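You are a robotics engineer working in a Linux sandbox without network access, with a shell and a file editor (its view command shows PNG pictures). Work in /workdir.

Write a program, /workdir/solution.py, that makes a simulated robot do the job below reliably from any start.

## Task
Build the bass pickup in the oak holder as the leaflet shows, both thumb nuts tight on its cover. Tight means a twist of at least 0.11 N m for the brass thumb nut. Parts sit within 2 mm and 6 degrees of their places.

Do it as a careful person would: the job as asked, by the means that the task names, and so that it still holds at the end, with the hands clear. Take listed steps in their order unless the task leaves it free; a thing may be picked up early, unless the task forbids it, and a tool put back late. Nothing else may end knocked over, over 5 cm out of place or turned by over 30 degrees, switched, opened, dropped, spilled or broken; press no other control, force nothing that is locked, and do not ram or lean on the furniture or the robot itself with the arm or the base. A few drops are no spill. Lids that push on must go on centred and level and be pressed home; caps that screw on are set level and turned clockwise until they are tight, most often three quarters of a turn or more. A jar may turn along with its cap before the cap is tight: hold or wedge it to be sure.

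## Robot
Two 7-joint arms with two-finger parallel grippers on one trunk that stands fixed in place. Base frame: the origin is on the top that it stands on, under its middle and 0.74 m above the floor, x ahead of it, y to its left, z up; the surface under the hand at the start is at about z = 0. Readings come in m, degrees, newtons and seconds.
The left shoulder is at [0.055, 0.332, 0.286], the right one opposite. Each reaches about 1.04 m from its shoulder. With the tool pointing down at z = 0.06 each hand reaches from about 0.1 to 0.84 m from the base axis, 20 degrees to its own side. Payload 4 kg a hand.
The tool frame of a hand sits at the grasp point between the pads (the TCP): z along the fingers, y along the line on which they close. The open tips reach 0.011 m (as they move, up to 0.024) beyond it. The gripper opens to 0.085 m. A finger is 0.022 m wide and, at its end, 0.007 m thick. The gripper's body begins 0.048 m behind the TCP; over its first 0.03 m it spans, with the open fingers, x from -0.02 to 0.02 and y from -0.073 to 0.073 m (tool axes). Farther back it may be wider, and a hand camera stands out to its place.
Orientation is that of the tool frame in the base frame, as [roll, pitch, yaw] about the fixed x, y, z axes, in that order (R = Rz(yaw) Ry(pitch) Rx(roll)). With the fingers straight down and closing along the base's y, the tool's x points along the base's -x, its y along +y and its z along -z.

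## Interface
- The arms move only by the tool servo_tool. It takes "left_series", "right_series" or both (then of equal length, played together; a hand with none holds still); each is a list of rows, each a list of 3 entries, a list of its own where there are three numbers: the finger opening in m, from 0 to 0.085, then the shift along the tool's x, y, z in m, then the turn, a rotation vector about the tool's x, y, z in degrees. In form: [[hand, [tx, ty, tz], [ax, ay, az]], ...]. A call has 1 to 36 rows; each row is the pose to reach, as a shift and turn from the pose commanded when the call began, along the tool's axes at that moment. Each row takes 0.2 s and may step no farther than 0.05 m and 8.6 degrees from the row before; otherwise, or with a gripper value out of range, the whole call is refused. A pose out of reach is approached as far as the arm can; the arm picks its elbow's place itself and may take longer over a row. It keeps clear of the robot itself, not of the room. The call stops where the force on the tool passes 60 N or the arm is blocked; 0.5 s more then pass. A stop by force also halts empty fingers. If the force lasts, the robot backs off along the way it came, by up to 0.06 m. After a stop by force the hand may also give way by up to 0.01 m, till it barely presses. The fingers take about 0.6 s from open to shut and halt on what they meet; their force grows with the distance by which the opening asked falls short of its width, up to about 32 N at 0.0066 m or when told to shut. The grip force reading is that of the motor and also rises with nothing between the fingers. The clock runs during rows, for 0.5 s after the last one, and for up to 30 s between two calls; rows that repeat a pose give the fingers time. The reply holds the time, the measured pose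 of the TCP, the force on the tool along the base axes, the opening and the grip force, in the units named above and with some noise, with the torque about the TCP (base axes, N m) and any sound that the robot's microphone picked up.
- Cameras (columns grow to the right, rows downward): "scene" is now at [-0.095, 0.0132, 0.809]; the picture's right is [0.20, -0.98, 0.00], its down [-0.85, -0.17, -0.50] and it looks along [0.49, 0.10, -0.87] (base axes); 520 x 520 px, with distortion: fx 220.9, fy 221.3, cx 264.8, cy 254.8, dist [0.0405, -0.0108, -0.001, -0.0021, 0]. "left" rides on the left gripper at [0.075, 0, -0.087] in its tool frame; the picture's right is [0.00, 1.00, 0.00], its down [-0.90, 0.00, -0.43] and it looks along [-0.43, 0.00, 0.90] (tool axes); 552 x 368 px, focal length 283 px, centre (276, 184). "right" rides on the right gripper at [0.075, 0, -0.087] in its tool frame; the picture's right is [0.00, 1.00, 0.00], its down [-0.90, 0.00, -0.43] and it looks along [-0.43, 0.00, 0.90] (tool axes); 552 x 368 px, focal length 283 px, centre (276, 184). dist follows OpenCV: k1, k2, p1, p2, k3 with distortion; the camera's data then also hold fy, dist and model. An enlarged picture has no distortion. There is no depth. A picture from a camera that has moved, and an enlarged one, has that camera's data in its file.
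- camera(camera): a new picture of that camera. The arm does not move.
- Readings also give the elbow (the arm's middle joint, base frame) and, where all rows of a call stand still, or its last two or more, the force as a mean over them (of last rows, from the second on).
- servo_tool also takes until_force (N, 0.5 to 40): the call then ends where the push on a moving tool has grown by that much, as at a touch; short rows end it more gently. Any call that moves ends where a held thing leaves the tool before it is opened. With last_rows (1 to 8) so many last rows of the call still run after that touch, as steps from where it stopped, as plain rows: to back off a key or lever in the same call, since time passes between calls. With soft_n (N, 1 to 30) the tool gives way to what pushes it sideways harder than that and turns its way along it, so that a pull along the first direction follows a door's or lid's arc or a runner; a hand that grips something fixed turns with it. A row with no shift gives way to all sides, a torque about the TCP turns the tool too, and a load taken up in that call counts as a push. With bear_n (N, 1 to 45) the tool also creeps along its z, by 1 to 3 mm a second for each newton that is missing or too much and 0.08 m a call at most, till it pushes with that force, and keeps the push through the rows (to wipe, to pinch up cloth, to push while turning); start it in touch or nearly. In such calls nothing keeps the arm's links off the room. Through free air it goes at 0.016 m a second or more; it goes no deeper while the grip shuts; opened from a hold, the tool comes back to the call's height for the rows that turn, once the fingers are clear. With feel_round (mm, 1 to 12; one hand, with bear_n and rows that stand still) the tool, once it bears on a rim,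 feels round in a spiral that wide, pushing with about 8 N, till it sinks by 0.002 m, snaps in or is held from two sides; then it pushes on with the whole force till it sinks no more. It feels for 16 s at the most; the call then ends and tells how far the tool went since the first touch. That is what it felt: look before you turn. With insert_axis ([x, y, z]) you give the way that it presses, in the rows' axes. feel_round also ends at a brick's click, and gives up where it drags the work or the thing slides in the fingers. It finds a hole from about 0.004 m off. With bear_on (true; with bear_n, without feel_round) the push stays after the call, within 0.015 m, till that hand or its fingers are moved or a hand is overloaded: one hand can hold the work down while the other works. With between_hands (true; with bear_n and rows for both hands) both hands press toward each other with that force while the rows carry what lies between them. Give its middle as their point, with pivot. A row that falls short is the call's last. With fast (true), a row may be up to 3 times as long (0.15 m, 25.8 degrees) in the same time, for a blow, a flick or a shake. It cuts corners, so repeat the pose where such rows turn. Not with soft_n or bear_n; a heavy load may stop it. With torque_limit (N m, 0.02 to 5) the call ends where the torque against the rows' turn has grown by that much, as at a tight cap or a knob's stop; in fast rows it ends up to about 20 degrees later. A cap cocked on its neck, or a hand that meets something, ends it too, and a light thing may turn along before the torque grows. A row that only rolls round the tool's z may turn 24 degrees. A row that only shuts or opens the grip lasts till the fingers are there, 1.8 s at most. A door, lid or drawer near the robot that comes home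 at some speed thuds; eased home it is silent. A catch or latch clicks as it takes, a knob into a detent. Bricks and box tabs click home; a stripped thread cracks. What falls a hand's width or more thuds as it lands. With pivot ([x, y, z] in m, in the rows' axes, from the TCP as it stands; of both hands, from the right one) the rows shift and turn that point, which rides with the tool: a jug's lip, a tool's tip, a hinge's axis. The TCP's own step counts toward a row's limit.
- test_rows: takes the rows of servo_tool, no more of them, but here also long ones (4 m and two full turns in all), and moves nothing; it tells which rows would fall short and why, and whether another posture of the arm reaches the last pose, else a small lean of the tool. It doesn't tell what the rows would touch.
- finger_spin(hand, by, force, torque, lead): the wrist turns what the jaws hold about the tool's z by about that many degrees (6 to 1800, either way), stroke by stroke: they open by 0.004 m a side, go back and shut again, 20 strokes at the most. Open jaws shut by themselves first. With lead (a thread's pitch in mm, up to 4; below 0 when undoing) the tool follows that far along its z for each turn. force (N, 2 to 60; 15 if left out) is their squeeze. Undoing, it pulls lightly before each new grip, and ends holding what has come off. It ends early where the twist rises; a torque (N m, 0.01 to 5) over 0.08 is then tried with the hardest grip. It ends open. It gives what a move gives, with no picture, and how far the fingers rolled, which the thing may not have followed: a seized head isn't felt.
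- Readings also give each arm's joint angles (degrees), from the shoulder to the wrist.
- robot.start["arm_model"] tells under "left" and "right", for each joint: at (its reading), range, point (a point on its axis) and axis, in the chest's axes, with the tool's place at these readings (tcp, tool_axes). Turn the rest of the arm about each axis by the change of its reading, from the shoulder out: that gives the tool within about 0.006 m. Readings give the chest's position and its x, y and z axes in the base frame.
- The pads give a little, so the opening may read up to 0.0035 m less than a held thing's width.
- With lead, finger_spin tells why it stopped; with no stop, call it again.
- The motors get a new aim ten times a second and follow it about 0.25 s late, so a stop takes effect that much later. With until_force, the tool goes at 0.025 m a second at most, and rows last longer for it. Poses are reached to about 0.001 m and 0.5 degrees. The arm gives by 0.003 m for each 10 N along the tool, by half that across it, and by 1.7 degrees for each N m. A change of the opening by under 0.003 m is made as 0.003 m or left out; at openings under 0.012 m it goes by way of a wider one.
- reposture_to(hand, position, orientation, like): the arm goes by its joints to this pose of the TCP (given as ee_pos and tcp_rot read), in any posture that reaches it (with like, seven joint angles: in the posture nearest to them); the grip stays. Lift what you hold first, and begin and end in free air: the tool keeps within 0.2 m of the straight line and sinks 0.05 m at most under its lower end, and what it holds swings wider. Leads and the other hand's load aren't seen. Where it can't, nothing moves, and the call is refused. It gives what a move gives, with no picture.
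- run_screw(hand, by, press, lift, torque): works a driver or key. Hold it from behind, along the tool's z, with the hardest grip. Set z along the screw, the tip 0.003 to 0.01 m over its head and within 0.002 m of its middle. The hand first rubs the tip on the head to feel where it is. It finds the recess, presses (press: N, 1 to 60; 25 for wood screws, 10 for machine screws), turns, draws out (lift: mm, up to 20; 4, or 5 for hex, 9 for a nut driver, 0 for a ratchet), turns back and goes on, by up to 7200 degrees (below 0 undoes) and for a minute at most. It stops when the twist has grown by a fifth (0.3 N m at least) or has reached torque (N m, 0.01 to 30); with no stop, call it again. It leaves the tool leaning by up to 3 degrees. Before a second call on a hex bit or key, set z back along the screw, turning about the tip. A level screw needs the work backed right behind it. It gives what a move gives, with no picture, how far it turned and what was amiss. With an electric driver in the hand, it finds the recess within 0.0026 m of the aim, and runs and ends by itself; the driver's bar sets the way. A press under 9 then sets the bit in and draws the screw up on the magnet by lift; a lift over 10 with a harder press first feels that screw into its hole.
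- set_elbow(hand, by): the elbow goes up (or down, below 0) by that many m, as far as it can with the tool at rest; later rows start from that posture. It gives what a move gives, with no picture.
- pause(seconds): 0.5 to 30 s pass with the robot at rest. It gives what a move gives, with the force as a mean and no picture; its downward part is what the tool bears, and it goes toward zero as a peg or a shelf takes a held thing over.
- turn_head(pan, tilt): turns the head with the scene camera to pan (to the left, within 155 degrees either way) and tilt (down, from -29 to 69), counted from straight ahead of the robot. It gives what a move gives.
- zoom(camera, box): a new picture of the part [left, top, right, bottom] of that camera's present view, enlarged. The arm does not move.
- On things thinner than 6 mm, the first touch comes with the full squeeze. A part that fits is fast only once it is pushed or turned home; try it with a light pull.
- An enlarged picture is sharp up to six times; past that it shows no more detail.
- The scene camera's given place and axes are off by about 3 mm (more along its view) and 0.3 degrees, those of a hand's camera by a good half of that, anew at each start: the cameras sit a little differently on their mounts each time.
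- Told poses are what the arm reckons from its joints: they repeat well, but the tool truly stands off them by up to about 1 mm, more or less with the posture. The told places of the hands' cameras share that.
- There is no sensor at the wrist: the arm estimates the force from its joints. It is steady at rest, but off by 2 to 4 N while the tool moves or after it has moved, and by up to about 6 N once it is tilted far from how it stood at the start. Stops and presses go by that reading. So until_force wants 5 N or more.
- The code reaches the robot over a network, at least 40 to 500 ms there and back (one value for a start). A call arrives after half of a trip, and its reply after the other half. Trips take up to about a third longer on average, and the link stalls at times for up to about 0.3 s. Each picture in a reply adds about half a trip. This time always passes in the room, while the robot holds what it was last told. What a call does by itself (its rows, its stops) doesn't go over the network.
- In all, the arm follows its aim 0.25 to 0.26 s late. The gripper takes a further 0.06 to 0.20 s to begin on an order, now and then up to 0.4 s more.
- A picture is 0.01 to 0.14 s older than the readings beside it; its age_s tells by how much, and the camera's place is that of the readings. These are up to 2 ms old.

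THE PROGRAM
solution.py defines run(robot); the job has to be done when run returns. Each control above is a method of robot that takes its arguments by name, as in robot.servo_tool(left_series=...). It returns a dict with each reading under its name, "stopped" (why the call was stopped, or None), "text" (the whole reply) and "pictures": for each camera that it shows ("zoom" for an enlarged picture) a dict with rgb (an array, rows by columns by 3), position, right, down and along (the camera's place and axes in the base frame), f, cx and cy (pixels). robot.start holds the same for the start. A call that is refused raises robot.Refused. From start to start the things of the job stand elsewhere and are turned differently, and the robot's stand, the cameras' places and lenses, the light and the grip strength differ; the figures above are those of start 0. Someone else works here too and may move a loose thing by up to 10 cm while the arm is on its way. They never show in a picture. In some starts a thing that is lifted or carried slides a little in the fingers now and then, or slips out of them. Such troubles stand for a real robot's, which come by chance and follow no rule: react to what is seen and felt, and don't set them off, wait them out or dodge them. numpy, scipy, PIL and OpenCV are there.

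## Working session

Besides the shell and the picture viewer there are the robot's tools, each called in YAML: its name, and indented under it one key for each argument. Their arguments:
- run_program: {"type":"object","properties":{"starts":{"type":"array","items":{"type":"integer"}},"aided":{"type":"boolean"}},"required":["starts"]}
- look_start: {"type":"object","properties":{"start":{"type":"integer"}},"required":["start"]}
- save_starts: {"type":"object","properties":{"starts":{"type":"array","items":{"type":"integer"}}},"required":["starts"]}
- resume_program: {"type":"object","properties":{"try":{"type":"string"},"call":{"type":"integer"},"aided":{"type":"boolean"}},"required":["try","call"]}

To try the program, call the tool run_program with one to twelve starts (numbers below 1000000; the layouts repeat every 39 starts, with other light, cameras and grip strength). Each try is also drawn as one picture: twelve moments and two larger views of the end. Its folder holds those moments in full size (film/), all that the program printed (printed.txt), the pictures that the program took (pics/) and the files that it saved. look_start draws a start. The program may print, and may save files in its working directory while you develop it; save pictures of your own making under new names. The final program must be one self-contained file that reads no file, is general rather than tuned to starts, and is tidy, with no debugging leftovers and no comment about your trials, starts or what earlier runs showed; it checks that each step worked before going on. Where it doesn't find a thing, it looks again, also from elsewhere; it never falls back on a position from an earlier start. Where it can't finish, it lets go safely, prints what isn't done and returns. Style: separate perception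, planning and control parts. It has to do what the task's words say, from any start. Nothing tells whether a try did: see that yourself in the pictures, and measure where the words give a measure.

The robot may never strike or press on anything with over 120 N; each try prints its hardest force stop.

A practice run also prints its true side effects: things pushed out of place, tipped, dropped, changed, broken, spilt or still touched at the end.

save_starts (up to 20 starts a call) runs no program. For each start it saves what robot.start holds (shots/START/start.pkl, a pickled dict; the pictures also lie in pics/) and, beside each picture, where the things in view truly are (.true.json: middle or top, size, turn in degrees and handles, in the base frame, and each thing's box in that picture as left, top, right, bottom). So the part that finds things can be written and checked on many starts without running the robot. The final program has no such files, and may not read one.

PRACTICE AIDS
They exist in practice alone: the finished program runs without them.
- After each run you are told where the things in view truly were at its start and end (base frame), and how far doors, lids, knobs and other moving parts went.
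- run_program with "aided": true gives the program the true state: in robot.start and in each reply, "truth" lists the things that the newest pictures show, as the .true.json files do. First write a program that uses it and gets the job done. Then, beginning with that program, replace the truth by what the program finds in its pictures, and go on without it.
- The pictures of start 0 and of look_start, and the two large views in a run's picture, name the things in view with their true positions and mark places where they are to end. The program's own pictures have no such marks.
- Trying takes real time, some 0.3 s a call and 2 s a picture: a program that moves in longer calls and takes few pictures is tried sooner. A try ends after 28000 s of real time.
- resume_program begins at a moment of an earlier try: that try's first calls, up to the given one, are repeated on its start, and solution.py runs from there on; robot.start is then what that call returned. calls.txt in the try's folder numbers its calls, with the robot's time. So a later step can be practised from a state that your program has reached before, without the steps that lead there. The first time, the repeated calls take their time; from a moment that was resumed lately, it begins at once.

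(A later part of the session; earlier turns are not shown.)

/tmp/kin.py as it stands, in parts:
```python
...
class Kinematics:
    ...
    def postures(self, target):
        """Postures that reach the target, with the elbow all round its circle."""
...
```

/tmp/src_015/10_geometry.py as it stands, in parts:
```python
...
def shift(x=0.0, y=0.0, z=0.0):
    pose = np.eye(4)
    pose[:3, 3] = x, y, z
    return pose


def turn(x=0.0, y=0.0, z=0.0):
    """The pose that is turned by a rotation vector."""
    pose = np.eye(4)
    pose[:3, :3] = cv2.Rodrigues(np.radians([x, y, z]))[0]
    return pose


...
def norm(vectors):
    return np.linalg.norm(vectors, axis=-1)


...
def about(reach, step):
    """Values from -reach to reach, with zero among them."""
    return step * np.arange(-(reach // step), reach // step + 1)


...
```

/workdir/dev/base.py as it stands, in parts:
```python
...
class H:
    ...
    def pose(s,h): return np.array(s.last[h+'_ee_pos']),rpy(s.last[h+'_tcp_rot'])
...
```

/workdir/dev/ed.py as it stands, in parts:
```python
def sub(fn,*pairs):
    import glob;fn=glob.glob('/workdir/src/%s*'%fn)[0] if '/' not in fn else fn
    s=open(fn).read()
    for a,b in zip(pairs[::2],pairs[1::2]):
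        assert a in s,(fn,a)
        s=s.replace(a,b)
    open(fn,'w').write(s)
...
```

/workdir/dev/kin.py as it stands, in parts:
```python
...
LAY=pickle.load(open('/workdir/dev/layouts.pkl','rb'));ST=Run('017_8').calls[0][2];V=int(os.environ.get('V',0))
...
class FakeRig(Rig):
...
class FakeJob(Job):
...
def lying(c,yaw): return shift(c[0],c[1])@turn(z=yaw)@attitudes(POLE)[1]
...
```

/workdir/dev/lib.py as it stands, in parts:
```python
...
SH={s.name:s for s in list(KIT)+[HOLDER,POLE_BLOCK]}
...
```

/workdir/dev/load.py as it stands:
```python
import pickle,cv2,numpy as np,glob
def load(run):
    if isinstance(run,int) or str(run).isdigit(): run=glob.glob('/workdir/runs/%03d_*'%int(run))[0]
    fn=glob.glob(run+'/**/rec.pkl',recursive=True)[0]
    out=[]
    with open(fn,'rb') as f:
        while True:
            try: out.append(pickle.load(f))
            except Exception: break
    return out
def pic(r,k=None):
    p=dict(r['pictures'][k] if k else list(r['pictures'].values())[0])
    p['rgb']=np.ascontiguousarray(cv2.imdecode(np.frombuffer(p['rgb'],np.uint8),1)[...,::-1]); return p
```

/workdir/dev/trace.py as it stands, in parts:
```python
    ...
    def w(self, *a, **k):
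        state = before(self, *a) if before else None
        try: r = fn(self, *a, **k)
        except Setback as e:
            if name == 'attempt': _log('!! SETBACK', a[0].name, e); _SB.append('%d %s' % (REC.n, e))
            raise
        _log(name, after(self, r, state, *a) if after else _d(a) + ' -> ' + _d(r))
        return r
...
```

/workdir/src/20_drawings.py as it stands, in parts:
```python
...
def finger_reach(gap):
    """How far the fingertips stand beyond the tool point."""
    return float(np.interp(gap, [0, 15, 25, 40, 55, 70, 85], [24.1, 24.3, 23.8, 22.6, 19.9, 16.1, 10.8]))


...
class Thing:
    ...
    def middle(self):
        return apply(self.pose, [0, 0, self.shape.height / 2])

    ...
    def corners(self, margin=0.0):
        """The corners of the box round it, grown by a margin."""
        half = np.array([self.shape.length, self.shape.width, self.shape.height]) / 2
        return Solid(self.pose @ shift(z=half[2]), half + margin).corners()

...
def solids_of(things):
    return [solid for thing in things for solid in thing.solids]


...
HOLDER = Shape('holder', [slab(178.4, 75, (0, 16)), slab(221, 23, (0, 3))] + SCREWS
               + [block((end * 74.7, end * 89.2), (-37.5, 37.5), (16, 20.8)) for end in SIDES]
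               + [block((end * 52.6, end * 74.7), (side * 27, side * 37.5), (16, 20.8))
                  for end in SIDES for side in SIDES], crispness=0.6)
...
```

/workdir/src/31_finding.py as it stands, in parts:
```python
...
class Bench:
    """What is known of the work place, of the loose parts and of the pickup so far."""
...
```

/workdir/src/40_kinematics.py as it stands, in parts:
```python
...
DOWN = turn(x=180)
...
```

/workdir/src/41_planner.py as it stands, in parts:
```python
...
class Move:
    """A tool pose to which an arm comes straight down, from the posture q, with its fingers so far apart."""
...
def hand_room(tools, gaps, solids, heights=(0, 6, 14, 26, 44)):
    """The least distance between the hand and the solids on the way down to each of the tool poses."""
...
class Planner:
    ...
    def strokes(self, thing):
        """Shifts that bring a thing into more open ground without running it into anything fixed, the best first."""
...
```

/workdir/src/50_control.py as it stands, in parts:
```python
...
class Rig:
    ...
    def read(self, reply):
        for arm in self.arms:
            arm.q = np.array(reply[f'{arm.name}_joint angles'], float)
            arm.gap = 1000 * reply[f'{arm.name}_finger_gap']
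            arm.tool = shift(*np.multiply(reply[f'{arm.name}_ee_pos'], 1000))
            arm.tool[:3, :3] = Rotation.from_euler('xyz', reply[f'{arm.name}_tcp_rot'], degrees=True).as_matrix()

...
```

```bash
cd /workdir; cat src/60_job.py
```

```text
# ======================================================================================
# The job
# ======================================================================================

TIGHT = 0.22  # newton metres to which the nuts are turned; the task asks for 0.11 at least
PITCH = 0.7  # of the studs' thread
ATTEMPTS = 40  # steps for each part


class Job:
    def __init__(self, robot):
        self.rig = Rig(robot)
        self.planner = Planner(self.rig.arms)
        self.arm = self.rig.arms[0]  # the one at work; the other waits at rest
        self.bench = None
        self.tight = set()  # the seats of the nuts that were felt to be tight
        self.unseen = None  # where a part has left the hand and has not been looked at since

    @property
    def arms(self):
        return [self.arm, self.planner.other(self.arm)]

    # Getting about

    def check_grip(self):
        arm = self.arm
        if arm.held and not arm.grips(arm.held.shape):
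            lost, arm.held = arm.held.moved(arm.tool), None
            self.unseen = lost.middle * [1, 1, 0] + [0, 0, 20]
            raise Setback(f'the {lost.shape.name} has slipped out of the fingers')

    def rise(self):
        """Takes the hand straight up out of the clutter; an empty one then opens wide, to clear its view."""
        arm = self.arm
        missing = HOVER - lowest(arm.aim, wrapped(min(arm.gap, 30), arm.held))
        if missing > 5:
            self.rig.move(arm, raised(arm.aim, missing), stride=10)
        self.check_grip()
        if not arm.held and arm.asked_gap < WIDE_OPEN:
            self.rig.set_fingers(arm, WIDE_OPEN)

    def travel(self, arm, q):
        if arm is not self.arm:
            self.travel(self.arm, REST)
            self.arm = arm
        for _ in range(4):
            if abs(arm.q - q).max() < 1:
                return
            for posture in self.planner.route(arm, q) or ():
                self.rig.hop(arm, posture)
                self.check_grip()
                if abs(arm.q - posture).max() > 12:
                    break
            else:
                if norm(arm.tool[:3, 3] - arm.kinematics.forward(q)[:3, 3]) < 5:
                    return
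        raise Setback(f'the {arm.name} arm has no way to its next place')

    def over(self, move):
        """Whether the arm is near enough to the top of a move to go on without changing its posture."""
        return move.arm is self.arm and abs(move.q - self.arm.q).max() < 25 and apart(
            self.arm.tool, move.tool) < 15 and angle_between(self.arm.tool, move.tool) < 8

    def line_up(self, move):
        self.rig.move(self.arm, raised(move.tool, self.arm.aim[2, 3] - move.tool[2, 3]), stride=8)

    # Looking

    def get_ready(self):
        """Takes both arms out of the way and finds how their cameras sit."""
        for arm in self.rig.arms[::-1]:
            self.arm = arm
            self.travel(arm, REST)
            self.rig.set_fingers(arm, WIDE_OPEN)
            for _ in range(3):
                camera, support = locate_camera(self.rig.finger_view(arm), arm.gap)
                if support > SURE:
                    arm.camera = camera
                    break
            else:
                raise Setback(f'the {arm.name} camera does not show the fingers')

    def find_holder(self):
        for ys in ((-100, 750), (-100, 350), (100, 550), (300, 750), (-500, 0), (-750, -300)):
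            seen = find(self.rig.overlook(grid((150, 470), ys)), HOLDER, lambda points: abs(points[:, 0] - 330) < 220)
            for holder in sorted(seen, key=lambda thing: -thing.support):
                holder = settle(self.rig.overlook(holder.corners(30)), holder, 6, 3)
                if holder.support > SURE:
                    return holder
        raise Setback('the holder is not to be seen')

    def survey(self):
        """Maps the work place from the head, then puts the map right by a close look at the holder."""
        bench = self.bench = self.planner.bench = Bench(self.find_holder())
        bench.leaflet = settle(self.rig.overlook(bench.leaflet.corners(60)), bench.leaflet, 72, 6)
        bench.pole_block = settle(self.rig.overlook(bench.pole_block.corners(40)), bench.pole_block, 30, 8)
        for x, y, _ in grid((-200, 0, 200), (-240, 0, 240)):
            bench.observe(self.rig.overlook(apply(bench.axes, grid((x - 135, x + 135), (y - 150, y + 150), (0, 20)))))
        for distance in (250, 210, 300):
            before = bench.frame
            if bench.register(self.look_at(bench.frame[:3, 3], distance), reach=16):
                return bench.follow(before)
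        raise Setback('the holder cannot be measured')

    def look_from(self, point, distance, points, **directions):
        move = self.planner.viewpoint(point, distance, self.arms, **directions)
        if not move:
            raise Setback('a place is out of sight of the hands')
        self.travel(move.arm, move.q)
        return self.rig.look(self.arm, points)

    def look_at(self, point, distance=250):
        return self.look_from(point, distance, point + grid((-110, 110), (-110, 110)))

    def search(self, shape):
        """The loose parts of a shape that have given the least trouble. If none is known, or only such as
        have given much, the hand looks for others, in the likeliest places first."""
        bench = self.bench
        for looks in range(40):
            things = [thing for thing in bench.loose if thing.shape is shape]
            least = min(map(bench.troubles, things), default=None)
            if things and (least < 3 or looks > 1):
                return [thing for thing in things if bench.troubles(thing) == least]
            with contextlib.suppress(Setback):
                bench.observe(self.look_at(bench.likeliest()))
        raise Failure(f'no {shape.name} is to be found')

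    # Handling

    def approach(self, things, seat):
        """Goes to a part, and gives it with its grasp once a close look has borne them out."""
        bench, planner = self.bench, self.planner
        thing, move = planner.fetching(things, seat, self.arms)
        if not move:
            thing, move = planner.fetching([other for thing in things for other in planner.neighbours(thing)], None, self.arms)
        if not move:
            thing = random.choice(things)
            bench.observe(self.look_at(thing.middle))
        for _ in range(3 if move else 0):
            self.travel(move.arm, move.q)
            bench.observe(self.rig.look(self.arm, thing.corners(35)))
            move = thing in bench.loose and planner.fetching([thing], seat, self.arms)[1]
            if not move:
                break
            if self.over(move):
                return thing, move
        bench.failures.append(thing.middle)
        raise Setback(f'the {thing.shape.name} ' + ('cannot be got at' if thing in bench.loose else 'has gone from its place'))

    def pick(self, thing, move):
        arm, rig = self.arm, self.rig
        arm.asked_gap = move.gap
        self.line_up(move)
        if rig.lower(arm, move.tool) < 2:
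            rig.set_fingers(arm, 0)
            if arm.grips(thing.shape):
                self.bench.loose.remove(thing)
                arm.held = move.held
                return self.rise()
            rig.set_fingers(arm, max(move.gap, arm.gap + RELEASE))
        self.bench.failures.append(thing.middle)
        raise Setback(f'the fingers did not get hold of the {thing.shape.name}')

    def drag(self, thing, move):
        """Draws a part over the bench with the shut fingertips on its top."""
        arm, rig = self.arm, self.rig
        self.bench.failures.append(thing.middle)
        arm.asked_gap = 0.0
        self.line_up(move)
        self.unseen = thing.middle + move.stroke / 2
        if rig.lower(arm, raised(move.tool, -4), force=8, stride=3) < 7:
            rig.move(arm, shift(*move.stroke) @ arm.aim, stride=4, until_force=30)
            thing.pose = shift(*(arm.tool - move.tool)[:2, 3]) @ thing.pose

    def let_go(self, gap):
        self.rig.set_fingers(self.arm, gap)
        thing, self.arm.held = self.arm.held.moved(self.arm.tool), None
        self.rise()
        return thing

    def set_down(self):
        """Leaves the held part on a free spot, to be taken afresh."""
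        arm, bench = self.arm, self.bench
        move = self.planner.setting_down(arm)
        if not move:
            raise Setback(f'there is no room to set the {arm.held.shape.name} down')
        self.travel(arm, move.q)
        height = self.rig.lower(arm, raised(move.tool, -2))
        self.check_grip()
        if height > 7:
            bench.doubt[norm(bench.cells - arm.held.moved(move.tool).middle) < 50] = 1
            raise Setback(f'the spot for the {arm.held.shape.name} is taken')
        thing = self.let_go(move.gap)
        bench.loose.append(thing.moved(shift(z=-thing.bottom)))

    def aim(self, seat):
        """Measures the held part and the pickup in one picture; tells whether the part showed as it should."""
        arm, bench = self.arm, self.bench
        view = self.rig.look(arm, np.vstack([Thing(seat.shape, bench.target(seat)).corners(25), arm.held.moved(arm.tool).corners(5)]))
        arm.held = measure_held(view, arm.tool, arm.held)
        view.usable &= view.beside(arm.held.moved(arm.tool).solids)
        if bench.register(view) and seat.host.host:
            bench.remeasure(view, seat.host)
        return arm.held.support > 0.25

    def bring(self, seat):
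        """Takes the held part to above its seat; gives the move into it, or None if this grip has none."""
        arm = self.arm
        for visit in range(4):
            move = self.planner.best(arm, self.planner.placings(arm.held, seat))
            if not move or visit and self.over(move):
                return move
            self.travel(arm, move.q)
            if not self.aim(seat):
                break
        return None

    def insert(self, seat, move):
        """Lowers the held part into its seat, gently; tells whether it went all the way."""
        arm, rig, planner = self.arm, self.rig, self.planner
        self.line_up(move)
        for nudge in ((0, 0), (0, 0), (1, 0), (-1, 0), (0, 0.7), (0, -0.7), (2, 0), (-2, 0)):
            rig.lower(arm, raised(planner.seating(arm.held, seat, arm.tool), seat.entry + 4), stride=8)
            self.check_grip()
            if not self.aim(seat) or not planner.placings(arm.held, seat):
                break
            goal = planner.seating(arm.held, seat, arm.tool) @ shift(*nudge)
            rig.move(arm, rig.trimmed(arm, raised(goal, seat.entry + 3)))
            stop = planner.release_height(goal, seat)
            for _ in range(2):
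                height = stop - 1 + rig.lower(arm, rig.trimmed(arm, raised(goal, stop - 1)), force=6, stride=1)
                self.check_grip()
                if height < stop + seat.slack:
                    return True
                if height > seat.entry - 2:
                    break
            rig.move(arm, raised(arm.aim, max(3, seat.entry + 4 - height)), stride=3)
        return False

    def tighten(self, seat):
        """Screws down the nut between the fingers, until the twist has reached the torque twice running."""
        arm, rig = self.arm, self.rig
        grip = self.planner.seating(NUT_GRIP, seat, arm.tool)
        arm.held, stops = None, 0
        for _ in range(8):
            stops = stops + 1 if rig.spin(arm, 1800, TIGHT, PITCH) else 0
            if stops == 2:
                return self.tight.add(seat)
            rig.lower(arm, grip)

    def retighten(self, seat):
        """Goes back to a nut that is on its stud but not tight on the cover, and starts it afresh."""
        move = self.planner.revisiting(seat, self.arms)
        if not move:
            raise Setback(f'the {seat.name} cannot be got at')
        self.travel(move.arm, move.q)
        self.bench.register(self.rig.look(self.arm, Thing(NUT, self.bench.target(seat)).corners(25)))
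        self.arm.asked_gap = move.gap
        self.line_up(move)
        self.rig.lower(self.arm, self.planner.seating(NUT_GRIP, seat, self.arm.tool))
        self.unseen = self.bench.target(seat)[:3, 3]
        self.rig.spin(self.arm, -360, TIGHT, -PITCH)
        self.tighten(seat)

    def place(self, seat):
        """Puts a part into its seat, or sets it down where it is easier to take or out of the way."""
        if not self.arm.held:
            thing, move = self.approach(self.bench.strays or self.search(seat.shape), seat)
            if move.stroke is not None:
                return self.drag(thing, move)
            self.pick(thing, move)
        move = self.bring(seat)
        if not move:
            return self.set_down()
        self.unseen = self.bench.target(seat)[:3, 3]
        if not self.insert(seat, move):
            self.rise()
            self.set_down()
        elif seat.shape is NUT:
            self.tighten(seat)
        else:
            self.let_go(move.gap)

    def confirm(self, seat):
        """A part counts as seated only once it is seen to be. A long one needs a view from the side for that."""
        bench = self.bench
        part = Thing(seat.shape, bench.target(seat))
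        for swerve in (None, 20) if seat.shape.round else (0, 25):
            if swerve is None:
                view = self.rig.look(self.arm, part.corners(25))
            else:
                azimuths = heading(bench.frame) + swerve + np.array([90, -90])
                view = self.look_from(part.middle, 190, part.corners(15), azimuths=azimuths, slants=(-38, 35, -28))
            bench.register(view)
            seen, seated = bench.inspect(view, seat)
            if seated:
                return bench.accept(view, seat)
        seat.pose = None
        if seat.shape is NUT and seen.support > SURE:
            self.tight.discard(seat)
            seat.pose = inverse(bench.frame) @ seen.pose
        elif seat in self.tight:
            bench.accept(view, seat)
        elif seen.support > SURE and not seat.shape.round:
            bench.loose.append(seen)

    def review(self, seat):
        """Looks where a part has left the hand: it may be in its seat, on the pickup or on the bench."""
        bench, point = self.bench, self.unseen
        if norm(point - bench.target(seat)[:3, 3]) < 70:
            self.confirm(seat)
        self.unseen = None
        if seat.pose is None:
            bench.suspect(point)
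            bench.observe(self.look_at(point, 210))

    def attempt(self, seat):
        self.rise()
        if self.unseen is not None and not self.arm.held:
            self.review(seat)
        elif seat.pose is None:
            self.place(seat)
        else:
            self.retighten(seat)

    def done(self, seat):
        return self.unseen is None and seat.pose is not None and (seat.shape is not NUT or seat in self.tight)

    def build(self):
        for seat in self.bench.seats[1:]:
            trouble = 'it does not sit right'
            for _ in range(ATTEMPTS):
                try:
                    self.attempt(seat)
                except Setback as setback:
                    trouble = setback
                if self.done(seat):
                    break
            else:
                raise Failure(f'the {seat.name} could not be put in: {trouble}')

    def finish(self):
        """Lets go safely and takes the hand away."""
        with contextlib.suppress(Setback):
            if self.bench:
                self.rise()
            if self.arm.held:
                self.set_down()
            self.travel(self.arm, REST)

    def undone(self):
        seats = self.bench.seats if self.bench else leaflet_steps()
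        return [seat.name for seat in seats if seat.pose is None or seat.shape is NUT and seat not in self.tight]


def run(robot):
    job = Job(robot)
    try:
        job.get_ready()
        job.survey()
        job.build()
    except (Setback, Failure) as reason:
        print(f'Giving up: {reason}.')
    job.finish()
    undone = job.undone()
    print(f'Not done: {", ".join(undone)}.' if undone else 'The pickup is built and both thumb nuts are tight.')
```

```bash
cd /workdir; sed -n 280,305p src/31_finding.py; cat dev/kin.py; cat dev/build.sh; cat dev/trace.py; cat dev/lg.sh
```

```text
        near = [other for other in others if other.shape is thing.shape
                and norm(other.middle - thing.middle) < max(9, 0.6 * thing.shape.width)]
        return min(near, key=lambda other: norm(other.middle - thing.middle), default=None)

    def register(self, view, reach=3.0):
        """Measures the pickup from where the hand is now, which takes up the arm's own error there."""
        pickup = joined(self.built, self.frame)
        rough = settle(view, Thing(pickup.shape, shift(*self.frame[:2, 3]) @ turn(z=heading(self.frame))), reach, reach / 4)
        seen = fit(view, pickup.shape, rough.pose, [2, 2, 1, 0.05, 0.05, 0.5], 1.0, least=0.15)
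        if seen.support > 0.3:
            self.frame = seen.pose
        return seen.support > 0.3

    def remeasure(self, view, seat):
        """Measures where a seated part lies within its play."""
        others = solids_of(Thing(other.shape, self.frame @ other.pose)
                           for other in self.seats if other.pose is not None and other is not seat)
        seen = fit(view, seat.shape, self.target(seat), [0.3, 0.3, 0, 0, 0, 0.2], 1.0, others, least=0.3)
        if seen.support > 0.25:
            seat.pose = inverse(self.frame) @ seen.pose

    def inspect(self, view, seat):
        """The part at a seat, measured with freedom to sit high or askew, and whether it shows where it should."""
        expected, blockers = Thing(seat.shape, self.target(seat)), solids_of(self.built)
        for thing in self.built if seat.shape.round else ():
            view.mask_edges(thing, expected.solids)
# kinematic dry run of the job on true layouts
exec(open('/workdir/dev/lib.py').read())
import multiprocessing as mp,os
LAY=pickle.load(open('/workdir/dev/layouts.pkl','rb'));ST=Run('017_8').calls[0][2];V=int(os.environ.get('V',0))
class FakeView:
    usable=np.ones((2,2),'u1')
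    def beside(s,x): return s.usable
class FakeRig(Rig):
    def __init__(s):
        A=arms(ST);s.arms=[A['right'],A['left']];s.travel=0
        for a in s.arms: s.put(a,REST)
    def put(s,a,q): a.q=np.array(q,float);a.tool=a.aim=a.kinematics.forward(a.q)
    def hop(s,a,q): s.travel+=abs(q-a.q).max()/20;s.put(a,q)
    def move(s,a,goal,stride=15,wait=0,**o):
        q=a.q[None];start=a.aim
        for sh in np.linspace(0,1,6)[1:]: q,ok=a.kinematics.converge(q,between_poses(start,goal,sh))
        s.put(a,q[0]);a.gap=a.asked_gap or s.width;return False
    def spin(s,a,*k): a.gap=a.asked_gap=23;return True
    def look(s,a,p): return FakeView()
Bench.observe=lambda s,v:None;Bench.register=lambda s,v,reach=3:True;Bench.remeasure=lambda s,v,seat:None
Bench.inspect=lambda s,v,seat:(Thing(seat.shape,s.target(seat)),s.inside is seat)
measure_held=lambda v,t,h:h
class FakeJob(Job):
    def pick(s,thing,move):
        s.rig.width=thing.shape.width;s.note('pick',thing.shape.name,thing.middle.round(),move.arm.name,'tilt %.0f c%.1f'%(np.degrees(np.arccos(-move.tool[2,2])),move.cost));return Job.pick(s,thing,move)
    def drag(s,thing,move):
        s.note('drag',thing.shape.name,thing.middle.round(),move.stroke.round(),move.arm.name,'tilt %.0f c%.1f'%(np.degrees(np.arccos(-move.tool[2,2])),move.cost));s.drags=getattr(s,'drags',[])+[(thing.shape.name,thing.middle[:2].round().tolist())];s.rig.width=0;Job.drag(s,thing,move)
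    def look_at(s,*a): return FakeView()
    def insert(s,seat,move):
        r=Job.insert(s,seat,move);s.bench.inside=seat if r else None;return r
    def set_down(s): Job.set_down(s);s.downs.append((s.bench.loose[-1].shape.name[-4:],s.last));s.note('  down',s.bench.loose[-1].middle.round())
    def note(s,*a):
        if a[0]=='pick': s.last=a[2][:2].astype(int).tolist()
        if V: print(*a)
    def attempt(s,seat):
        try: Job.attempt(s,seat)
        except Setback as e: s.note('!!',e);s.sb.append(str(e));raise
def lying(c,yaw): return shift(c[0],c[1])@turn(z=yaw)@attitudes(POLE)[1]
def one(k):
    global Rig,ATTEMPTS
    random.seed(k);h,P=LAY[k%39];Rig0=Rig;Rig=lambda r:FakeRig();J=FakeJob(None);Rig=Rig0;J.downs=[];J.sb=[];ATTEMPTS=14
    B=J.bench=J.planner.bench=Bench(Thing(HOLDER,shift(*h)@turn(z=90)));B.doubt*=0;B.inside=None
    B.loose=[Thing(SH[n],lying(c,y) if t>45 else shift(c[0],c[1],max(0,round(c[2]-SH[n].height/2-.5)))@turn(z=y)) for n,c,y,t in P] if k<39 else []
    rng=np.random.default_rng(k)
    for shape,n in KIT.items():
        while sum(t.shape is shape for t in B.loose)<n:
            c=rng.choice(B.cells[B.within(B.cells)&(norm(B.cells-[*h,0])<(200 if k<39 else 370))&(B.cells[:,0]>20)])+rng.uniform(-10,10,3);y=rng.uniform(0,360)
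            t=Thing(shape,lying(c,y) if shape is POLE and k>=39 and rng.random()<.2 else shift(*c[:2])@turn(z=y))
            if distances(t.outline(),solids_of(B.things)+B.fixtures+[cylinder(55,s*332,(0,300),55) for s in SIDES]+B.leaflet.solids).min()>6 and distances(np.vstack([o.outline() for o in B.things]),t.solids).min()>6: B.loose.append(t)
    t0=time.process_time();fails=[]
    for seat in B.seats[1:]:
        for _ in range(ATTEMPTS):
            try: J.attempt(seat)
            except Setback: pass
            if J.done(seat): break
        else:
            t=J.arm.held.moved(J.arm.tool) if J.arm.held else max((t for t in B.loose if t.shape is seat.shape),key=B.troubles);J.arm.held=None
            fails.append((seat.name,t.middle.round().astype(int).tolist(),round(heading(t.pose)%180),round(t.lean),J.sb[-1][-22:] if J.sb else ''));seat.pose=seat.host.pose@seat.place;J.tight.add(seat);J.unseen=None
            if t in B.loose: B.loose.remove(t)
    print(k,int(h[1]),'cpu %.0f move %.0f sb %d downs %d'%(time.process_time()-t0,J.rig.travel,len(J.sb),len(J.downs)),getattr(J,'drags',''),J.downs[:int(os.environ.get('D',0))] or '','FAIL %s'%fails if fails else '',flush=True)
if __name__=='__main__':
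    ks=sum((list(range(*map(int,a.split(':')))) if ':' in a else [int(a)] for a in sys.argv[1:]),[])
    mp.Pool(2).map(one,ks,1) if len(ks)>1 else one(ks[0])
#!/bin/bash
# build.sh [final | dev | exp]
cd /workdir
case "$1" in
 final) cat src/*.py > solution.py;;
 exp) cat src/[1-5]*.py dev/exp.py dev/rec.py > solution.py;;
 *) cat src/*.py dev/trace.py dev/rec.py > solution.py;;
esac
python3 -m py_compile solution.py && wc -l solution.py


# ---- development trace (not part of the final program) ----
_LOG = open('log.txt', 'w')
_T0 = [0]
def _log(*a):
    import time
    print('%4d %5.1f' % (REC.n, time.process_time()), *a, file=_LOG, flush=True)
def _tw(P): return np.r_[P[:3, 3], rotation_vector(P)].round(1).tolist()
def _d(x):
    if isinstance(x, Thing): return '%s@%s h%.0f up%.2f s%.2f' % (x.shape.name, x.middle.round(1).tolist(), heading(x.pose), x.pose[2, 2], x.support)
    if isinstance(x, Move): return 'Move(%s %s tilt%.0f yaw%.0f gap%.0f c%.1f)' % (x.arm and x.arm.name, x.tool[:3, 3].round(1).tolist(), np.degrees(np.arcsin(x.tool[2, 0])), heading(x.tool), x.gap, x.cost)
    if isinstance(x, (Seat, Shape, Arm)): return x.name
    if isinstance(x, (list, tuple)): return '[' + ', '.join(_d(y) for y in x[:3]) + ']'
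    if isinstance(x, np.ndarray): return str(_tw(x) if x.shape == (4, 4) else x.round(1).tolist()) if x.size <= 16 else ''
    if isinstance(x, View): return 'view'
    return '%.2f' % x if isinstance(x, float) else str(x)
def _wrap(cls, name, after=None, before=None):
    fn = getattr(cls, name)
    def w(self, *a, **k):
        state = before(self, *a) if before else None
        try: r = fn(self, *a, **k)
        except Setback as e:
            if name == 'attempt': _log('!! SETBACK', a[0].name, e); _SB.append('%d %s' % (REC.n, e))
            raise
        _log(name, after(self, r, state, *a) if after else _d(a) + ' -> ' + _d(r))
        return r
    setattr(cls, name, w)
_SB = []
def _snap(self, *a):
    b = self.bench
    REC.note('state', seat=a[0].name, blob=_dump(self))
def _dump(job):
    b = job.bench
    return dict(frame=b.frame, seats=[s.pose for s in b.seats], block=b.pole_block.pose, leaflet=b.leaflet.pose, cells=b.cells, doubt=b.doubt,
                loose=[(t.shape.name, t.pose, t.support) for t in b.loose], arm=job.arm.name, tight=[s.name for s in job.tight],
                arms={a.name: (a.camera, a.asked_gap, a.aim, a.held and (a.held.shape.name, a.held.pose)) for a in job.rig.arms})
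_wrap(Job, 'attempt', lambda s, r, st, seat: '== ' + seat.name + (' done' if seat.pose is not None else ' open'), _snap)
_wrap(Job, 'survey', lambda s, r, st: str(_tw(s.bench.frame)) + ' leaflet %.2f block %.2f ' % (s.bench.leaflet.support, s.bench.pole_block.support) + str({k.name: sum(t.shape is k for t in s.bench.loose) for k in KIT}))
_wrap(Planner, 'fetching', lambda s, r, st, *a: _d(r))
_wrap(Planner, 'setting_down', lambda s, r, st, *a: _d(r))
_wrap(Job, 'look_at'); _wrap(Job, 'bring')
_wrap(Rig, 'lower', lambda s, r, st, arm, goal: '%.1f err %s z %.1f' % (r, (arm.tool - goal)[:2, 3].round(1), arm.tool[2, 3]))
_wrap(Job, 'insert', lambda s, r, st, seat, m: '%s %s' % (seat.name, r))
_wrap(Rig, 'spin', lambda s, r, st, arm, *a: '%s %s' % (r, arm.tool[:3, 3].round(1)))
_wrap(Bench, 'register', lambda s, r, st, *a: 's%.2f d=%s' % (_LAST[0], _tw(inverse(st) @ s.frame)), lambda s, *a: s.frame)
_wrap(Bench, 'remeasure', lambda s, r, st, v, seat: '%s off=%s' % (seat.name, _tw(inverse(seat.host.pose @ seat.place) @ seat.pose) if seat.host else ''))
_wrap(Bench, 'observe', lambda s, r, st, v: 'gone %s new %s' % ([_d(t) for t in st if t not in s.loose], [_d(t) for t in s.loose if t not in st]), lambda s, v: list(s.loose))
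_wrap(Bench, 'inspect', lambda s, r, st, v, seat: '%s %s' % (r[1], _LAST[1]))
_LAST = [None, None]
_fit = fit
def fit(view, shape, *a, **k):
    r = _fit(view, shape, *a, **k)
    import sys
    f = sys._getframe(1)
    if f.f_code.co_name == 'inspect': _LAST[1] = '%s s%.2f' % (_tw(inverse(f.f_locals['expected'].pose) @ r.pose), r.support)
    if f.f_code.co_name == 'register': _LAST[0] = r.support
    if f.f_code.co_name in ('inspect', 'register', 'measure_held'): REC.note('fit', by=f.f_code.co_name, camera=view.pose, shape=shape.name, pose=r.pose, support=r.support)
    return r
_mh = measure_held
def measure_held(view, tool, held):
    r = _mh(view, tool, held)
    _log('held', _tw(inverse(held.pose) @ r.pose), 's%.2f' % r.support)
    return r
_run0 = run
def run(robot):
    _run0(robot)
    print('setbacks:', '; '.join(_SB[:4]).replace('the ', ''), '(%d)' % len(_SB))
#!/bin/bash
# lg.sh run from to
awk -v a=$2 -v b=$3 '$1>=a && $1<=b' /workdir/runs/${1/_/_start}/log.txt | sed 's/\([0-9]\) *[0-9]*\.[0-9] /\1 /; s/, /,/g' | grep -v "gone \[\] new \[\]" | cut -c1-${4:-170}
```

```bash
cd /workdir; cat dev/lib.py; cat dev/rec.py; cat dev/layouts.py; cat dev/ed.py; ls dev runs | head -120
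```

```text
import glob as _g,sys,pickle,time
sys.path.insert(0,'/workdir/dev')
from load import *
for _f in sorted(_g.glob('/workdir/src/*.py')): exec(compile(open(_f).read(),_f,'exec'))
np.set_printoptions(precision=1,suppress=True,linewidth=170)
def arms(st):
    chest=shift(*np.multiply(st['chest position'],1000)); chest[:3,:3]=np.array(st['chest axes']).T
    return {h:Arm(h,st['arm_model'][h],chest) for h in('left','right')}
def tp(r,h):
    T=shift(*np.multiply(r[h+'_ee_pos'],1000));T[:3,:3]=Rotation.from_euler('xyz',r[h+'_tcp_rot'],degrees=True).as_matrix();return T
def draw(view,things,blockers=(),gain=.75,k=1,mask=True):
    im=np.clip((view.rgb/255.)**gain*255,0,255).astype('u1').copy()
    if mask: im[view.usable==0]=(im[view.usable==0]*[.75,.75,1]).astype('u1')
    im=cv2.resize(im,None,fx=k,fy=k,interpolation=cv2.INTER_CUBIC)
    for t in things:
        e=view.edges(t.shape,t.pose,blockers)
        for u in view.project(apply(t.pose,e[:,0]))*k:
            if abs(u).max()<5000: cv2.circle(im,tuple(((u-.5)*16).astype(int).tolist()),12,(0,255,0),-1,cv2.LINE_AA,4)
        u=view.project(t.middle)*k
        if abs(u).max()<5000: cv2.putText(im,'%s %.2f'%(t.shape.name[-5:],t.support),(int(u[0])+8,int(u[1])-8),0,.4,(255,255,0),1)
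    return im
def sheet(fn,ims,cols):
    ims=list(ims);h=max(i.shape[0] for i in ims);w=max(i.shape[1] for i in ims)
    ims=[np.pad(i,((0,h-i.shape[0]),(0,w-i.shape[1]),(0,0))) for i in ims]
    while len(ims)%cols: ims.append(ims[0]*0)
    cv2.imwrite(fn,np.vstack([np.hstack(ims[i:i+cols]) for i in range(0,len(ims),cols)])[...,::-1])
def tw(P): return np.r_[P[:3,3],rotation_vector(P)]
SH={s.name:s for s in list(KIT)+[HOLDER,POLE_BLOCK]}
class Run:
    def __init__(s,name):
        s.L=load(name if '/' in name else 'runs/'+name.replace('_','_start'));s.calls={n:(name,kw,r) for n,name,kw,r,t in s.L if not name.startswith('note')}
        s.states=[(n,kw) for n,name,kw,r,t in s.L if name=='note:state'];s.fits=[(n,kw) for n,name,kw,r,t in s.L if name=='note:fit']
        s.cam={h:a[0] for h,a in s.states[0][1]['blob']['arms'].items()} if s.states else {'left':CAMERA_MOUNT,'right':CAMERA_MOUNT}
    def reading(s,n):
        while 'left_ee_pos' not in s.calls[n][2]: n-=1
        return s.calls[n][2]
    def view(s,n,mask=True):
        name,kw,r=s.calls[n];p=pic(r);h=kw['camera'];A=arms(s.calls[0][2]);rd=s.reading(n)
        for k,a in A.items(): a.q=np.array(rd[k+'_joint angles']);a.gap=1000*rd[k+'_finger_gap'];a.tool=tp(rd,k)
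        if h=='scene': v=View(p,camera_pose(p))
        else: A[h].tool=camera_pose(p)@inverse(CAMERA_MOUNT);v=View(p,A[h].tool@s.cam[h]);v.tool=A[h].tool;v.gap=A[h].gap
        class R: arms=list(A.values())
        return Rig.masked(R,v) if mask else v
    def bench(s,n):
        b=[kw for m,kw in s.states if m<n][-1]['blob'];B=Bench(Thing(HOLDER,b['frame']));B.frame=b['frame']
        for seat,p in zip(B.seats,b['seats']): seat.pose=p
        B.pole_block.pose=b['block'];B.leaflet.pose=b['leaflet'];B.cells=b['cells'];B.doubt=b['doubt'].copy();B.loose=[Thing(SH[a],p,su) for a,p,su in b['loose']];return B
    def truth(s,n,name=''):
        return [(t['name'],np.round(np.array(t['centre'])*1000,1).tolist(),t.get('turn'),t.get('tilt')) for t in s.calls[n][2].get('truth',[]) if name in t['name']]
def crop(im,uv,k=2,w=276,h=184):
    x,y=int(np.clip(uv[0]-w/2,0,im.shape[1]-w)),int(np.clip(uv[1]-h/2,0,im.shape[0]-h));return im[y:y+h,x:x+w]


# ---- development recorder (not part of the final program) ----
import pickle as _pk, time as _tm, traceback as _tb
import cv2 as _cv
class _Rec:
    def __init__(s, robot):
        s._r = robot; s.start = robot.start; s.Refused = robot.Refused; s.n = 0
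        s.f = open('rec.pkl', 'wb'); s.t0 = _tm.time(); s._put('start', {}, robot.start)
    def _put(s, name, kw, r):
        r = dict(r); pics = {}
        for k, p in r.get('pictures', {}).items():
            p = dict(p); p['rgb'] = _cv.imencode('.jpg', p['rgb'][..., ::-1], [1, 97, _cv.IMWRITE_JPEG_SAMPLING_FACTOR, _cv.IMWRITE_JPEG_SAMPLING_FACTOR_444])[1].tobytes(); pics[k] = p
        r['pictures'] = pics
        _pk.dump((s.n, name, kw, r, _tm.time() - s.t0), s.f); s.f.flush()
    def note(s, name, **kw):
        _pk.dump((s.n, 'note:' + name, kw, {'pictures': {}}, _tm.time() - s.t0), s.f); s.f.flush()
    def __getattr__(s, name):
        fn = getattr(s._r, name)
        def call(**kw):
            try:
                r = fn(**kw)
            except s.Refused as e:
                s.note('refused', call=name, why=str(e), kw=kw); raise
            s.n += 1; s._put(name, kw, r)
            return r
        return call
_run = run
def run(robot):
    global REC
    REC = _Rec(robot)
    try:
        _run(REC)
    except Exception:
        print(_tb.format_exc())
    print('real time', round(_tm.time() - REC.t0), 'cpu', round(_tm.process_time()))
exec(open('/workdir/dev/lib.py').read())
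import json,glob,collections
TN={'pickup base plate':'base plate','bar magnet':'magnet','wound coil':'coil','steel pole':'pole','pickup cover':'cover','brass thumb nut':'thumb nut'}
raw=collections.defaultdict(list)
for s in range(39):
    for f in glob.glob(f'shots/{s}/**/*.true.json',recursive=True):
        j=json.load(open(f));raw[s]+=j if isinstance(j,list) else j['things']
for d in sorted(glob.glob('runs/0[1-9][1-9]_start*')+glob.glob('runs/0[2-9]0_start*')):
    s=int(d.split('start')[1])%39
    try: L=load(d)
    except Exception: continue
    for n,name,kw,r,t in L:
        if name=='servo_tool' and any(x and x[0][0]<.08 for x in (kw.get('left_series'),kw.get('right_series'))): break
        if n<27 or name=='zoom': raw[s]+=r.get('truth',[])
out={};other=collections.defaultdict(set)
for s in range(39):
    T=[]
    for t in raw[s]:
        c=np.array(t['centre'])*1000
        if not any(u['name']==t['name'] and (norm(np.array(u['centre'])*1000-c)<6 or t['name'] in TN and sum(w['name']==t['name'] for w in T)>=KIT[SH[TN[t['name']]]]) for u in T): T.append(t)
    ref=[np.array(t['centre'])*1000+d for t in T for nm,d in(('pole block',(75,-215,0)),('pickup leaflet',(-284,0,0)),('scrap tray',(-95,458,0))) if t['name']==nm]
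    ref=ref or [np.array([334,{0:77,1:77,2:77,5:77,8:477,10:77,12:277,13:77,15:77}.get(s,np.mean([t['centre'][1]*1000 for t in T if t['name'] in TN])-85)])]
    h=np.array([284 if s in(19,20) else 334,round((ref[0][1]-77)/50)*50+77 if s in(19,20) else round((ref[0][1]-77)/100)*100+77]);out[s]=(h,[(TN[t['name']],np.array(t['centre'])*1000,t['yaw'],t['tilt']) for t in T if t['name'] in TN])
    for t in T:
        if t['name'] not in TN: other[t['name']].add((tuple((np.array(t['centre'])*1000-[*h,0]).round().astype(int).tolist()),tuple(t['size']),t['yaw']))
pickle.dump(out,open('dev/layouts.pkl','wb'))
print({s:(int(h[1]),len(p)) for s,(h,p) in out.items()})
if len(sys.argv)>1:
    for k,v in other.items(): print(k,len(v),sorted({(a,c) for a,b,c in v})[:14])
def sub(fn,*pairs):
    import glob;fn=glob.glob('/workdir/src/%s*'%fn)[0] if '/' not in fn else fn
    s=open(fn).read()
    for a,b in zip(pairs[::2],pairs[1::2]):
        assert a in s,(fn,a)
        s=s.replace(a,b)
    open(fn,'w').write(s)
def between(fn,a,b,new):
    import glob;fn=glob.glob('/workdir/src/%s*'%fn)[0] if '/' not in fn else fn
    s=open(fn).read();i=s.index(a);j=s.index(b,i) if b else len(s)
    open(fn,'w').write(s[:i]+new+s[j:])
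dev:
base.py
build.sh
calls.py
ed.py
evalfind.py
exp.py
hops.py
kin.py
layouts.pkl
layouts.py
lg.sh
lib.py
load.py
map.py
meas.py
near.py
polefeat.py
poleset.py
rec.py
refine.py
refine0.py
seemiss.py
sheet.py
show.py
stats.py
survey0.py
t_survey.py
trace.py
why.py

runs:
003_start0
004_start0
005_start0
006_start0
007_start0
008_start0
009_start0
009_start1
009_start2
009_start3
010_start1
010_start2
011_start0
011_start16
011_start2
011_start27
011_start4
011_start5
012_start1
012_start10
012_start11
012_start12
012_start13
012_start14
012_start15
012_start3
012_start6
012_start7
012_start8
012_start9
013_start0
013_start19
013_start20
013_start25
013_start27
013_start6
014_start0
014_start1
014_start3
014_start4
015_start0
015_start1
015_start3
015_start4
015_start5
015_start7
016_start4
017_start1
017_start10
017_start11
017_start12
017_start13
017_start14
017_start15
017_start2
017_start3
017_start6
017_start8
017_start9
```

```bash
cd /workdir; export OMP_NUM_THREADS=1 OPENBLAS_NUM_THREADS=1; cat dev/map.py; python3 dev/map.py 20 32 19 29
```

```text
exec(open('/workdir/dev/lib.py').read())
LAY=pickle.load(open('/workdir/dev/layouts.pkl','rb'));ims=[]
def lying(c,yaw): return shift(c[0],c[1])@turn(z=yaw)@attitudes(POLE)[1]
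for k in map(int,sys.argv[1:]):
    h,P=LAY[k];B=Bench(Thing(HOLDER,shift(*h)@turn(z=90)));im=np.full((520,560,3),235,'u1')
    uv=lambda p:np.c_[280-(p[:,1]-h[1])*.66,440-p[:,0]*.66].clip(-2000,2000).astype('i4')
    T=[Thing(SH[n],lying(c,y) if t>45 else shift(c[0],c[1])@turn(z=y)) for n,c,y,t in P]
    for s in B.fixtures[:7]+POST_FOOT+solids_of(B.things): cv2.polylines(im,[cv2.convexHull(uv(s.corners()))],True,(120,120,120),1)
    for s in SIDES: cv2.circle(im,tuple(uv(np.array([[55,s*332]]))[0].tolist()),33,(0,0,255),1)
    for t in T:
        for s in t.solids[:2]: cv2.polylines(im,[cv2.convexHull(uv(s.corners()))],True,(200,0,0),1)
    cv2.putText(im,str(k),(5,20),0,.7,(0,0,0),2);ims.append(im)
sheet('pics/s0.png',ims,3)
```

View /workdir/pics/s0.png

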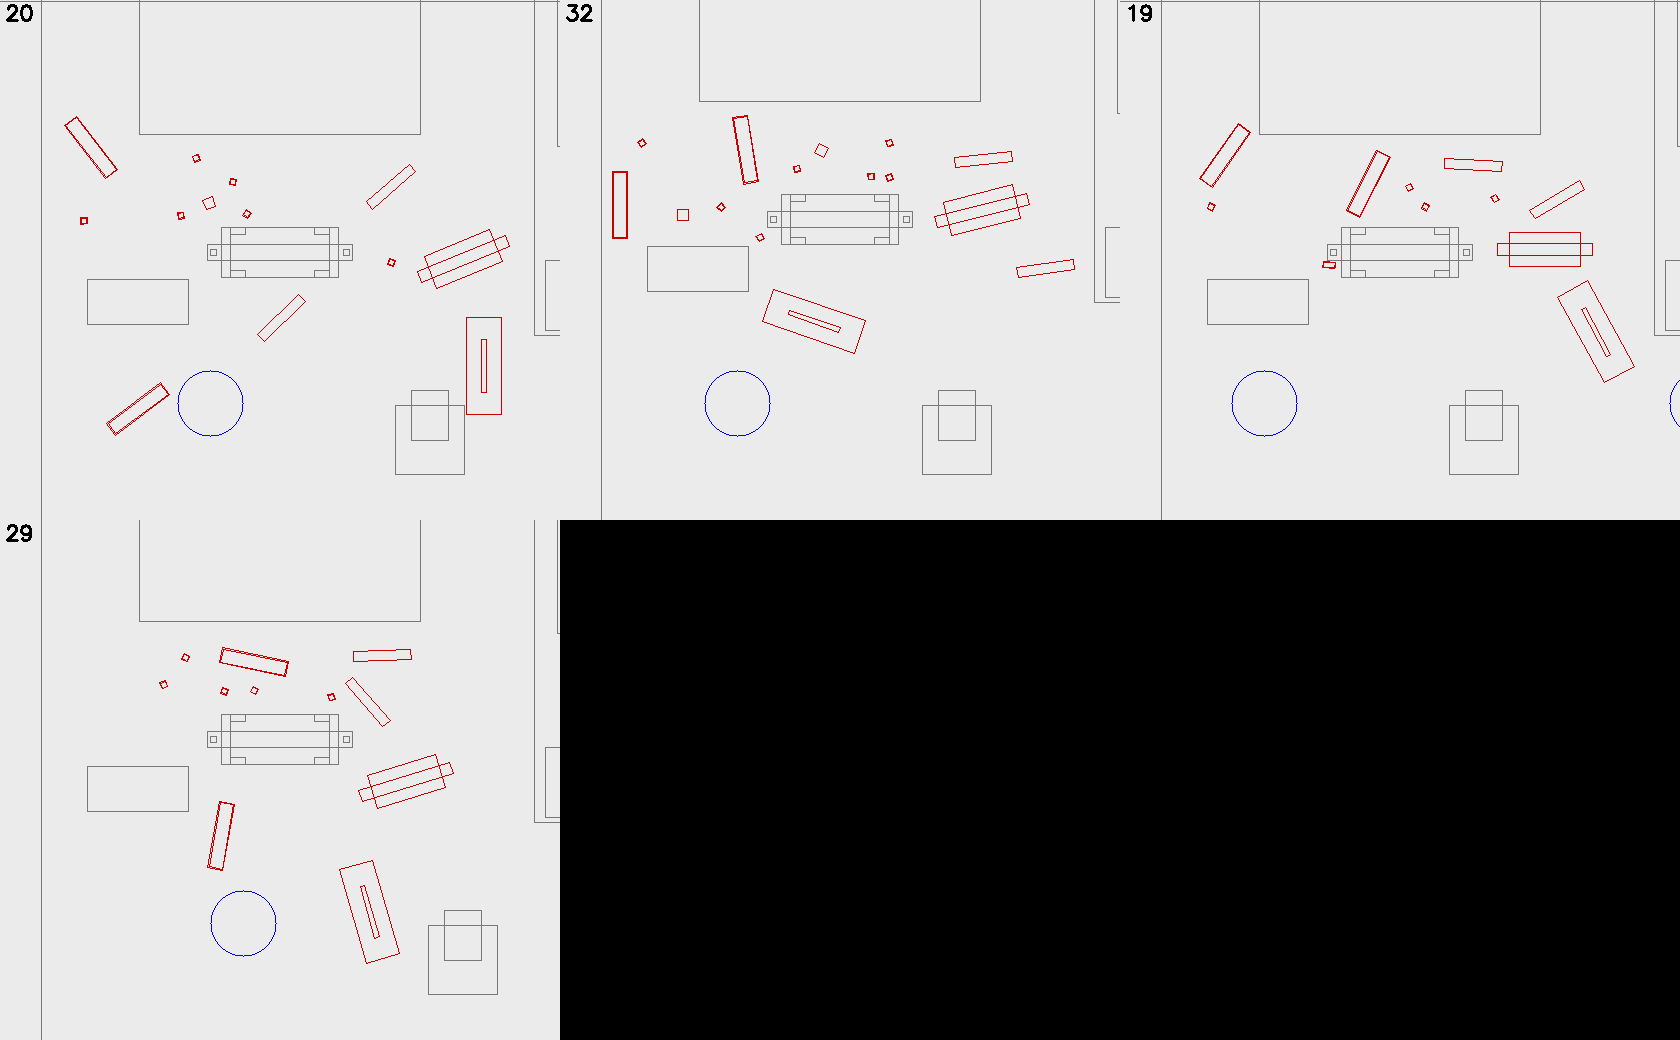

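```bash
cd /workdir; export OMP_NUM_THREADS=1 OPENBLAS_NUM_THREADS=1; cat > dev/t1.py <<'E'
src=open('/workdir/dev/kin.py').read().split("if __name__")[0];exec(src)
def setup(k):
    global Rig
    h,P=LAY[k];Rig0=Rig;Rig=lambda r:FakeRig();J=FakeJob(None);Rig=Rig0;J.downs=[];J.sb=[]
    B=J.bench=J.planner.bench=Bench(Thing(HOLDER,shift(*h)@turn(z=90)));B.doubt*=0;B.inside=None
    B.loose=[Thing(SH[n],lying(c,y) if t>45 else shift(c[0],c[1],max(0,round(c[2]-SH[n].height/2-.5)))@turn(z=y)) for n,c,y,t in P];return J,B,J.planner
if __name__=='__main__':
  for k,at in((32,(356,510)),(20,(47,442))):
    J,B,P=setup(k);thing=min(B.loose,key=lambda t:norm(t.middle[:2]-at));shape=thing.shape
    print(k,thing.middle,P.strokes(thing))
    top = max(solid.corners()[:, 2].max() for solid in thing.solids if min(solid.half[:2]) > 3)
    others = solids_of(other for other in B.things if other is not thing) + B.fixtures
    ways = list(itertools.product(about(0.3 * shape.length, 27), range(0, 360, 20), (0, 20, -20, 35, -35, 45)))
    tools = [shift(*(thing.middle + offset * thing.pose[:3, 0])[:2], top) @ turn(z=spin) @ DOWN @ turn(y=tilt) @ shift(-11 * np.sign(tilt), 0, -finger_reach(0)) for offset, spin, tilt in ways]
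    a=hand_room(tools, 0, others) > 0;b=hand_room(tools, 0, thing.solids, [2]) > 0;print(a.sum(),b.sum(),(a&b).sum(),set(w[2] for w,x in zip(ways,b) if x))
    for arm in J.arms:
        print(arm.name,[w for t,w,x in zip(tools,ways,a) if x and len(P.postures(arm,Move(t,0,0))[0])][:30])
E
python3 dev/t1.py
```

```text
32 [356. 510.   7.] [array([ 12.2, -68.9,   0. ]), array([ 35. , -60.6,   0. ]), array([ 17.5, -30.3,   0. ]), array([ 26.8, -22.5,   0. ]), array([  6.1, -34.5,   0. ]), array([ 53.6, -45. ,   0. ])]
66 54 0 {0}
right [(np.float64(-27.0), 60, 35), (np.float64(-27.0), 60, 45), (np.float64(-27.0), 80, 35), (np.float64(-27.0), 80, 45), (np.float64(-27.0), 100, 45), (np.float64(-27.0), 240, -35), (np.float64(-27.0), 260, -35), (np.float64(0.0), 60, 35), (np.float64(0.0), 60, 45), (np.float64(0.0), 80, 35), (np.float64(0.0), 80, 45), (np.float64(0.0), 100, 35), (np.float64(0.0), 100, 45), (np.float64(0.0), 240, -35), (np.float64(0.0), 260, -35), (np.float64(0.0), 280, -35), (np.float64(27.0), 60, 35), (np.float64(27.0), 60, 45), (np.float64(27.0), 80, 35), (np.float64(27.0), 80, 45), (np.float64(27.0), 100, 35), (np.float64(27.0), 100, 45), (np.float64(27.0), 240, -35), (np.float64(27.0), 260, -35), (np.float64(27.0), 280, -35)]
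left [(np.float64(-27.0), 80, 35), (np.float64(-27.0), 80, 45), (np.float64(-27.0), 100, 35), (np.float64(-27.0), 100, 45), (np.float64(-27.0), 120, 35), (np.float64(-27.0), 120, 45), (np.float64(-27.0), 240, -20), (np.float64(-27.0), 260, -20), (np.float64(-27.0), 260, -35), (np.float64(-27.0), 280, -20), (np.float64(-27.0), 280, -35), (np.float64(-27.0), 300, -20), (np.float64(-27.0), 300, -35), (np.float64(0.0), 80, 35), (np.float64(0.0), 80, 45), (np.float64(0.0), 100, 35), (np.float64(0.0), 100, 45), (np.float64(0.0), 120, 35), (np.float64(0.0), 120, 45), (np.float64(0.0), 260, -20), (np.float64(0.0), 260, -35), (np.float64(0.0), 280, -20), (np.float64(0.0), 280, -35), (np.float64(0.0), 300, -20), (np.float64(0.0), 300, -35), (np.float64(27.0), 100, 35), (np.float64(27.0), 100, 45), (np.float64(27.0), 120, 35), (np.float64(27.0), 120, 45), (np.float64(27.0), 260, -20)]
20 [ 47. 442.   7.] [array([-65.8,  23.9,   0. ]), array([-53.6,  45. ,   0. ]), array([65.8, 23.9,  0. ]), array([-35. ,  60.6,   0. ]), array([53.6, 45. ,  0. ]), array([-17.5,  30.3,   0. ])]
282 54 54 {0}
right []
left [(np.float64(0.0), 200, 45), (np.float64(27.0), 20, -35), (np.float64(27.0), 200, 35)]
```

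```bash
cd /workdir; export OMP_NUM_THREADS=1 OPENBLAS_NUM_THREADS=1; python3 - <<'E'
exec(open('/workdir/dev/ed.py').read())
sub('41',"shift(-11 * np.sign(tilt), 0,","shift(11 * np.sign(tilt), 0,")
E
(V=1 python3 dev/kin.py 32 | grep -v "pick pole" | head -20) & (V=1 python3 dev/kin.py 20 | grep -v "pick pole"| head -24) ; wait
```

```text
pick base plate [180. 216.  19.] right tilt 0 c1.0
pick magnet [425. -40.   3.] right tilt 0 c1.0
pick magnet [ 260. -135.    3.] right tilt 0 c3.9
pick coil [440. 320.   7.] left tilt 0 c1.3
drag coil [356. 510.   7.] [ 12. -69.   0.] left tilt 35 c8.2
pick coil [368. 441.   7.] left tilt 0 c3.0
pick cover [348. -38.  12.] left tilt 0 c2.0
pick thumb nut [439. 205.   6.] left tilt 0 c0.7
pick thumb nut [341. 415.   6.] left tilt 0 c4.4
32 177 cpu 17 move 96 sb 0 downs 0 [('coil', [356.0, 510.0])]  
pick base plate [112. -82.  19.] left tilt 0 c6.9
pick magnet [384.  59.   3.] left tilt 0 c3.9
pick magnet [185. 225.   3.] right tilt 0 c1.2
pick coil [443. 513.   7.] left tilt 0 c6.7
!! the coil cannot be got at
!! the coil cannot be got at
!! the coil cannot be got at
!! the coil cannot be got at
!! the coil cannot be got at
!! the coil cannot be got at
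!! the coil cannot be got at
!! the coil cannot be got at
!! the coil cannot be got at
!! the coil cannot be got at
!! the coil cannot be got at
!! the coil cannot be got at
!! the coil cannot be got at
!! the coil cannot be got at
pick cover [274. -51.  12.] left tilt 0 c4.7
pick thumb nut [359. 334.   6.] left tilt 0 c4.2
pick thumb nut [423. 119.   6.] right tilt 0 c2.7
20 227 cpu 141 move 171 sb 14 downs 0   FAIL [('near coil', [47, 442, 7], 127, 0, ' coil cannot be got at')]
```

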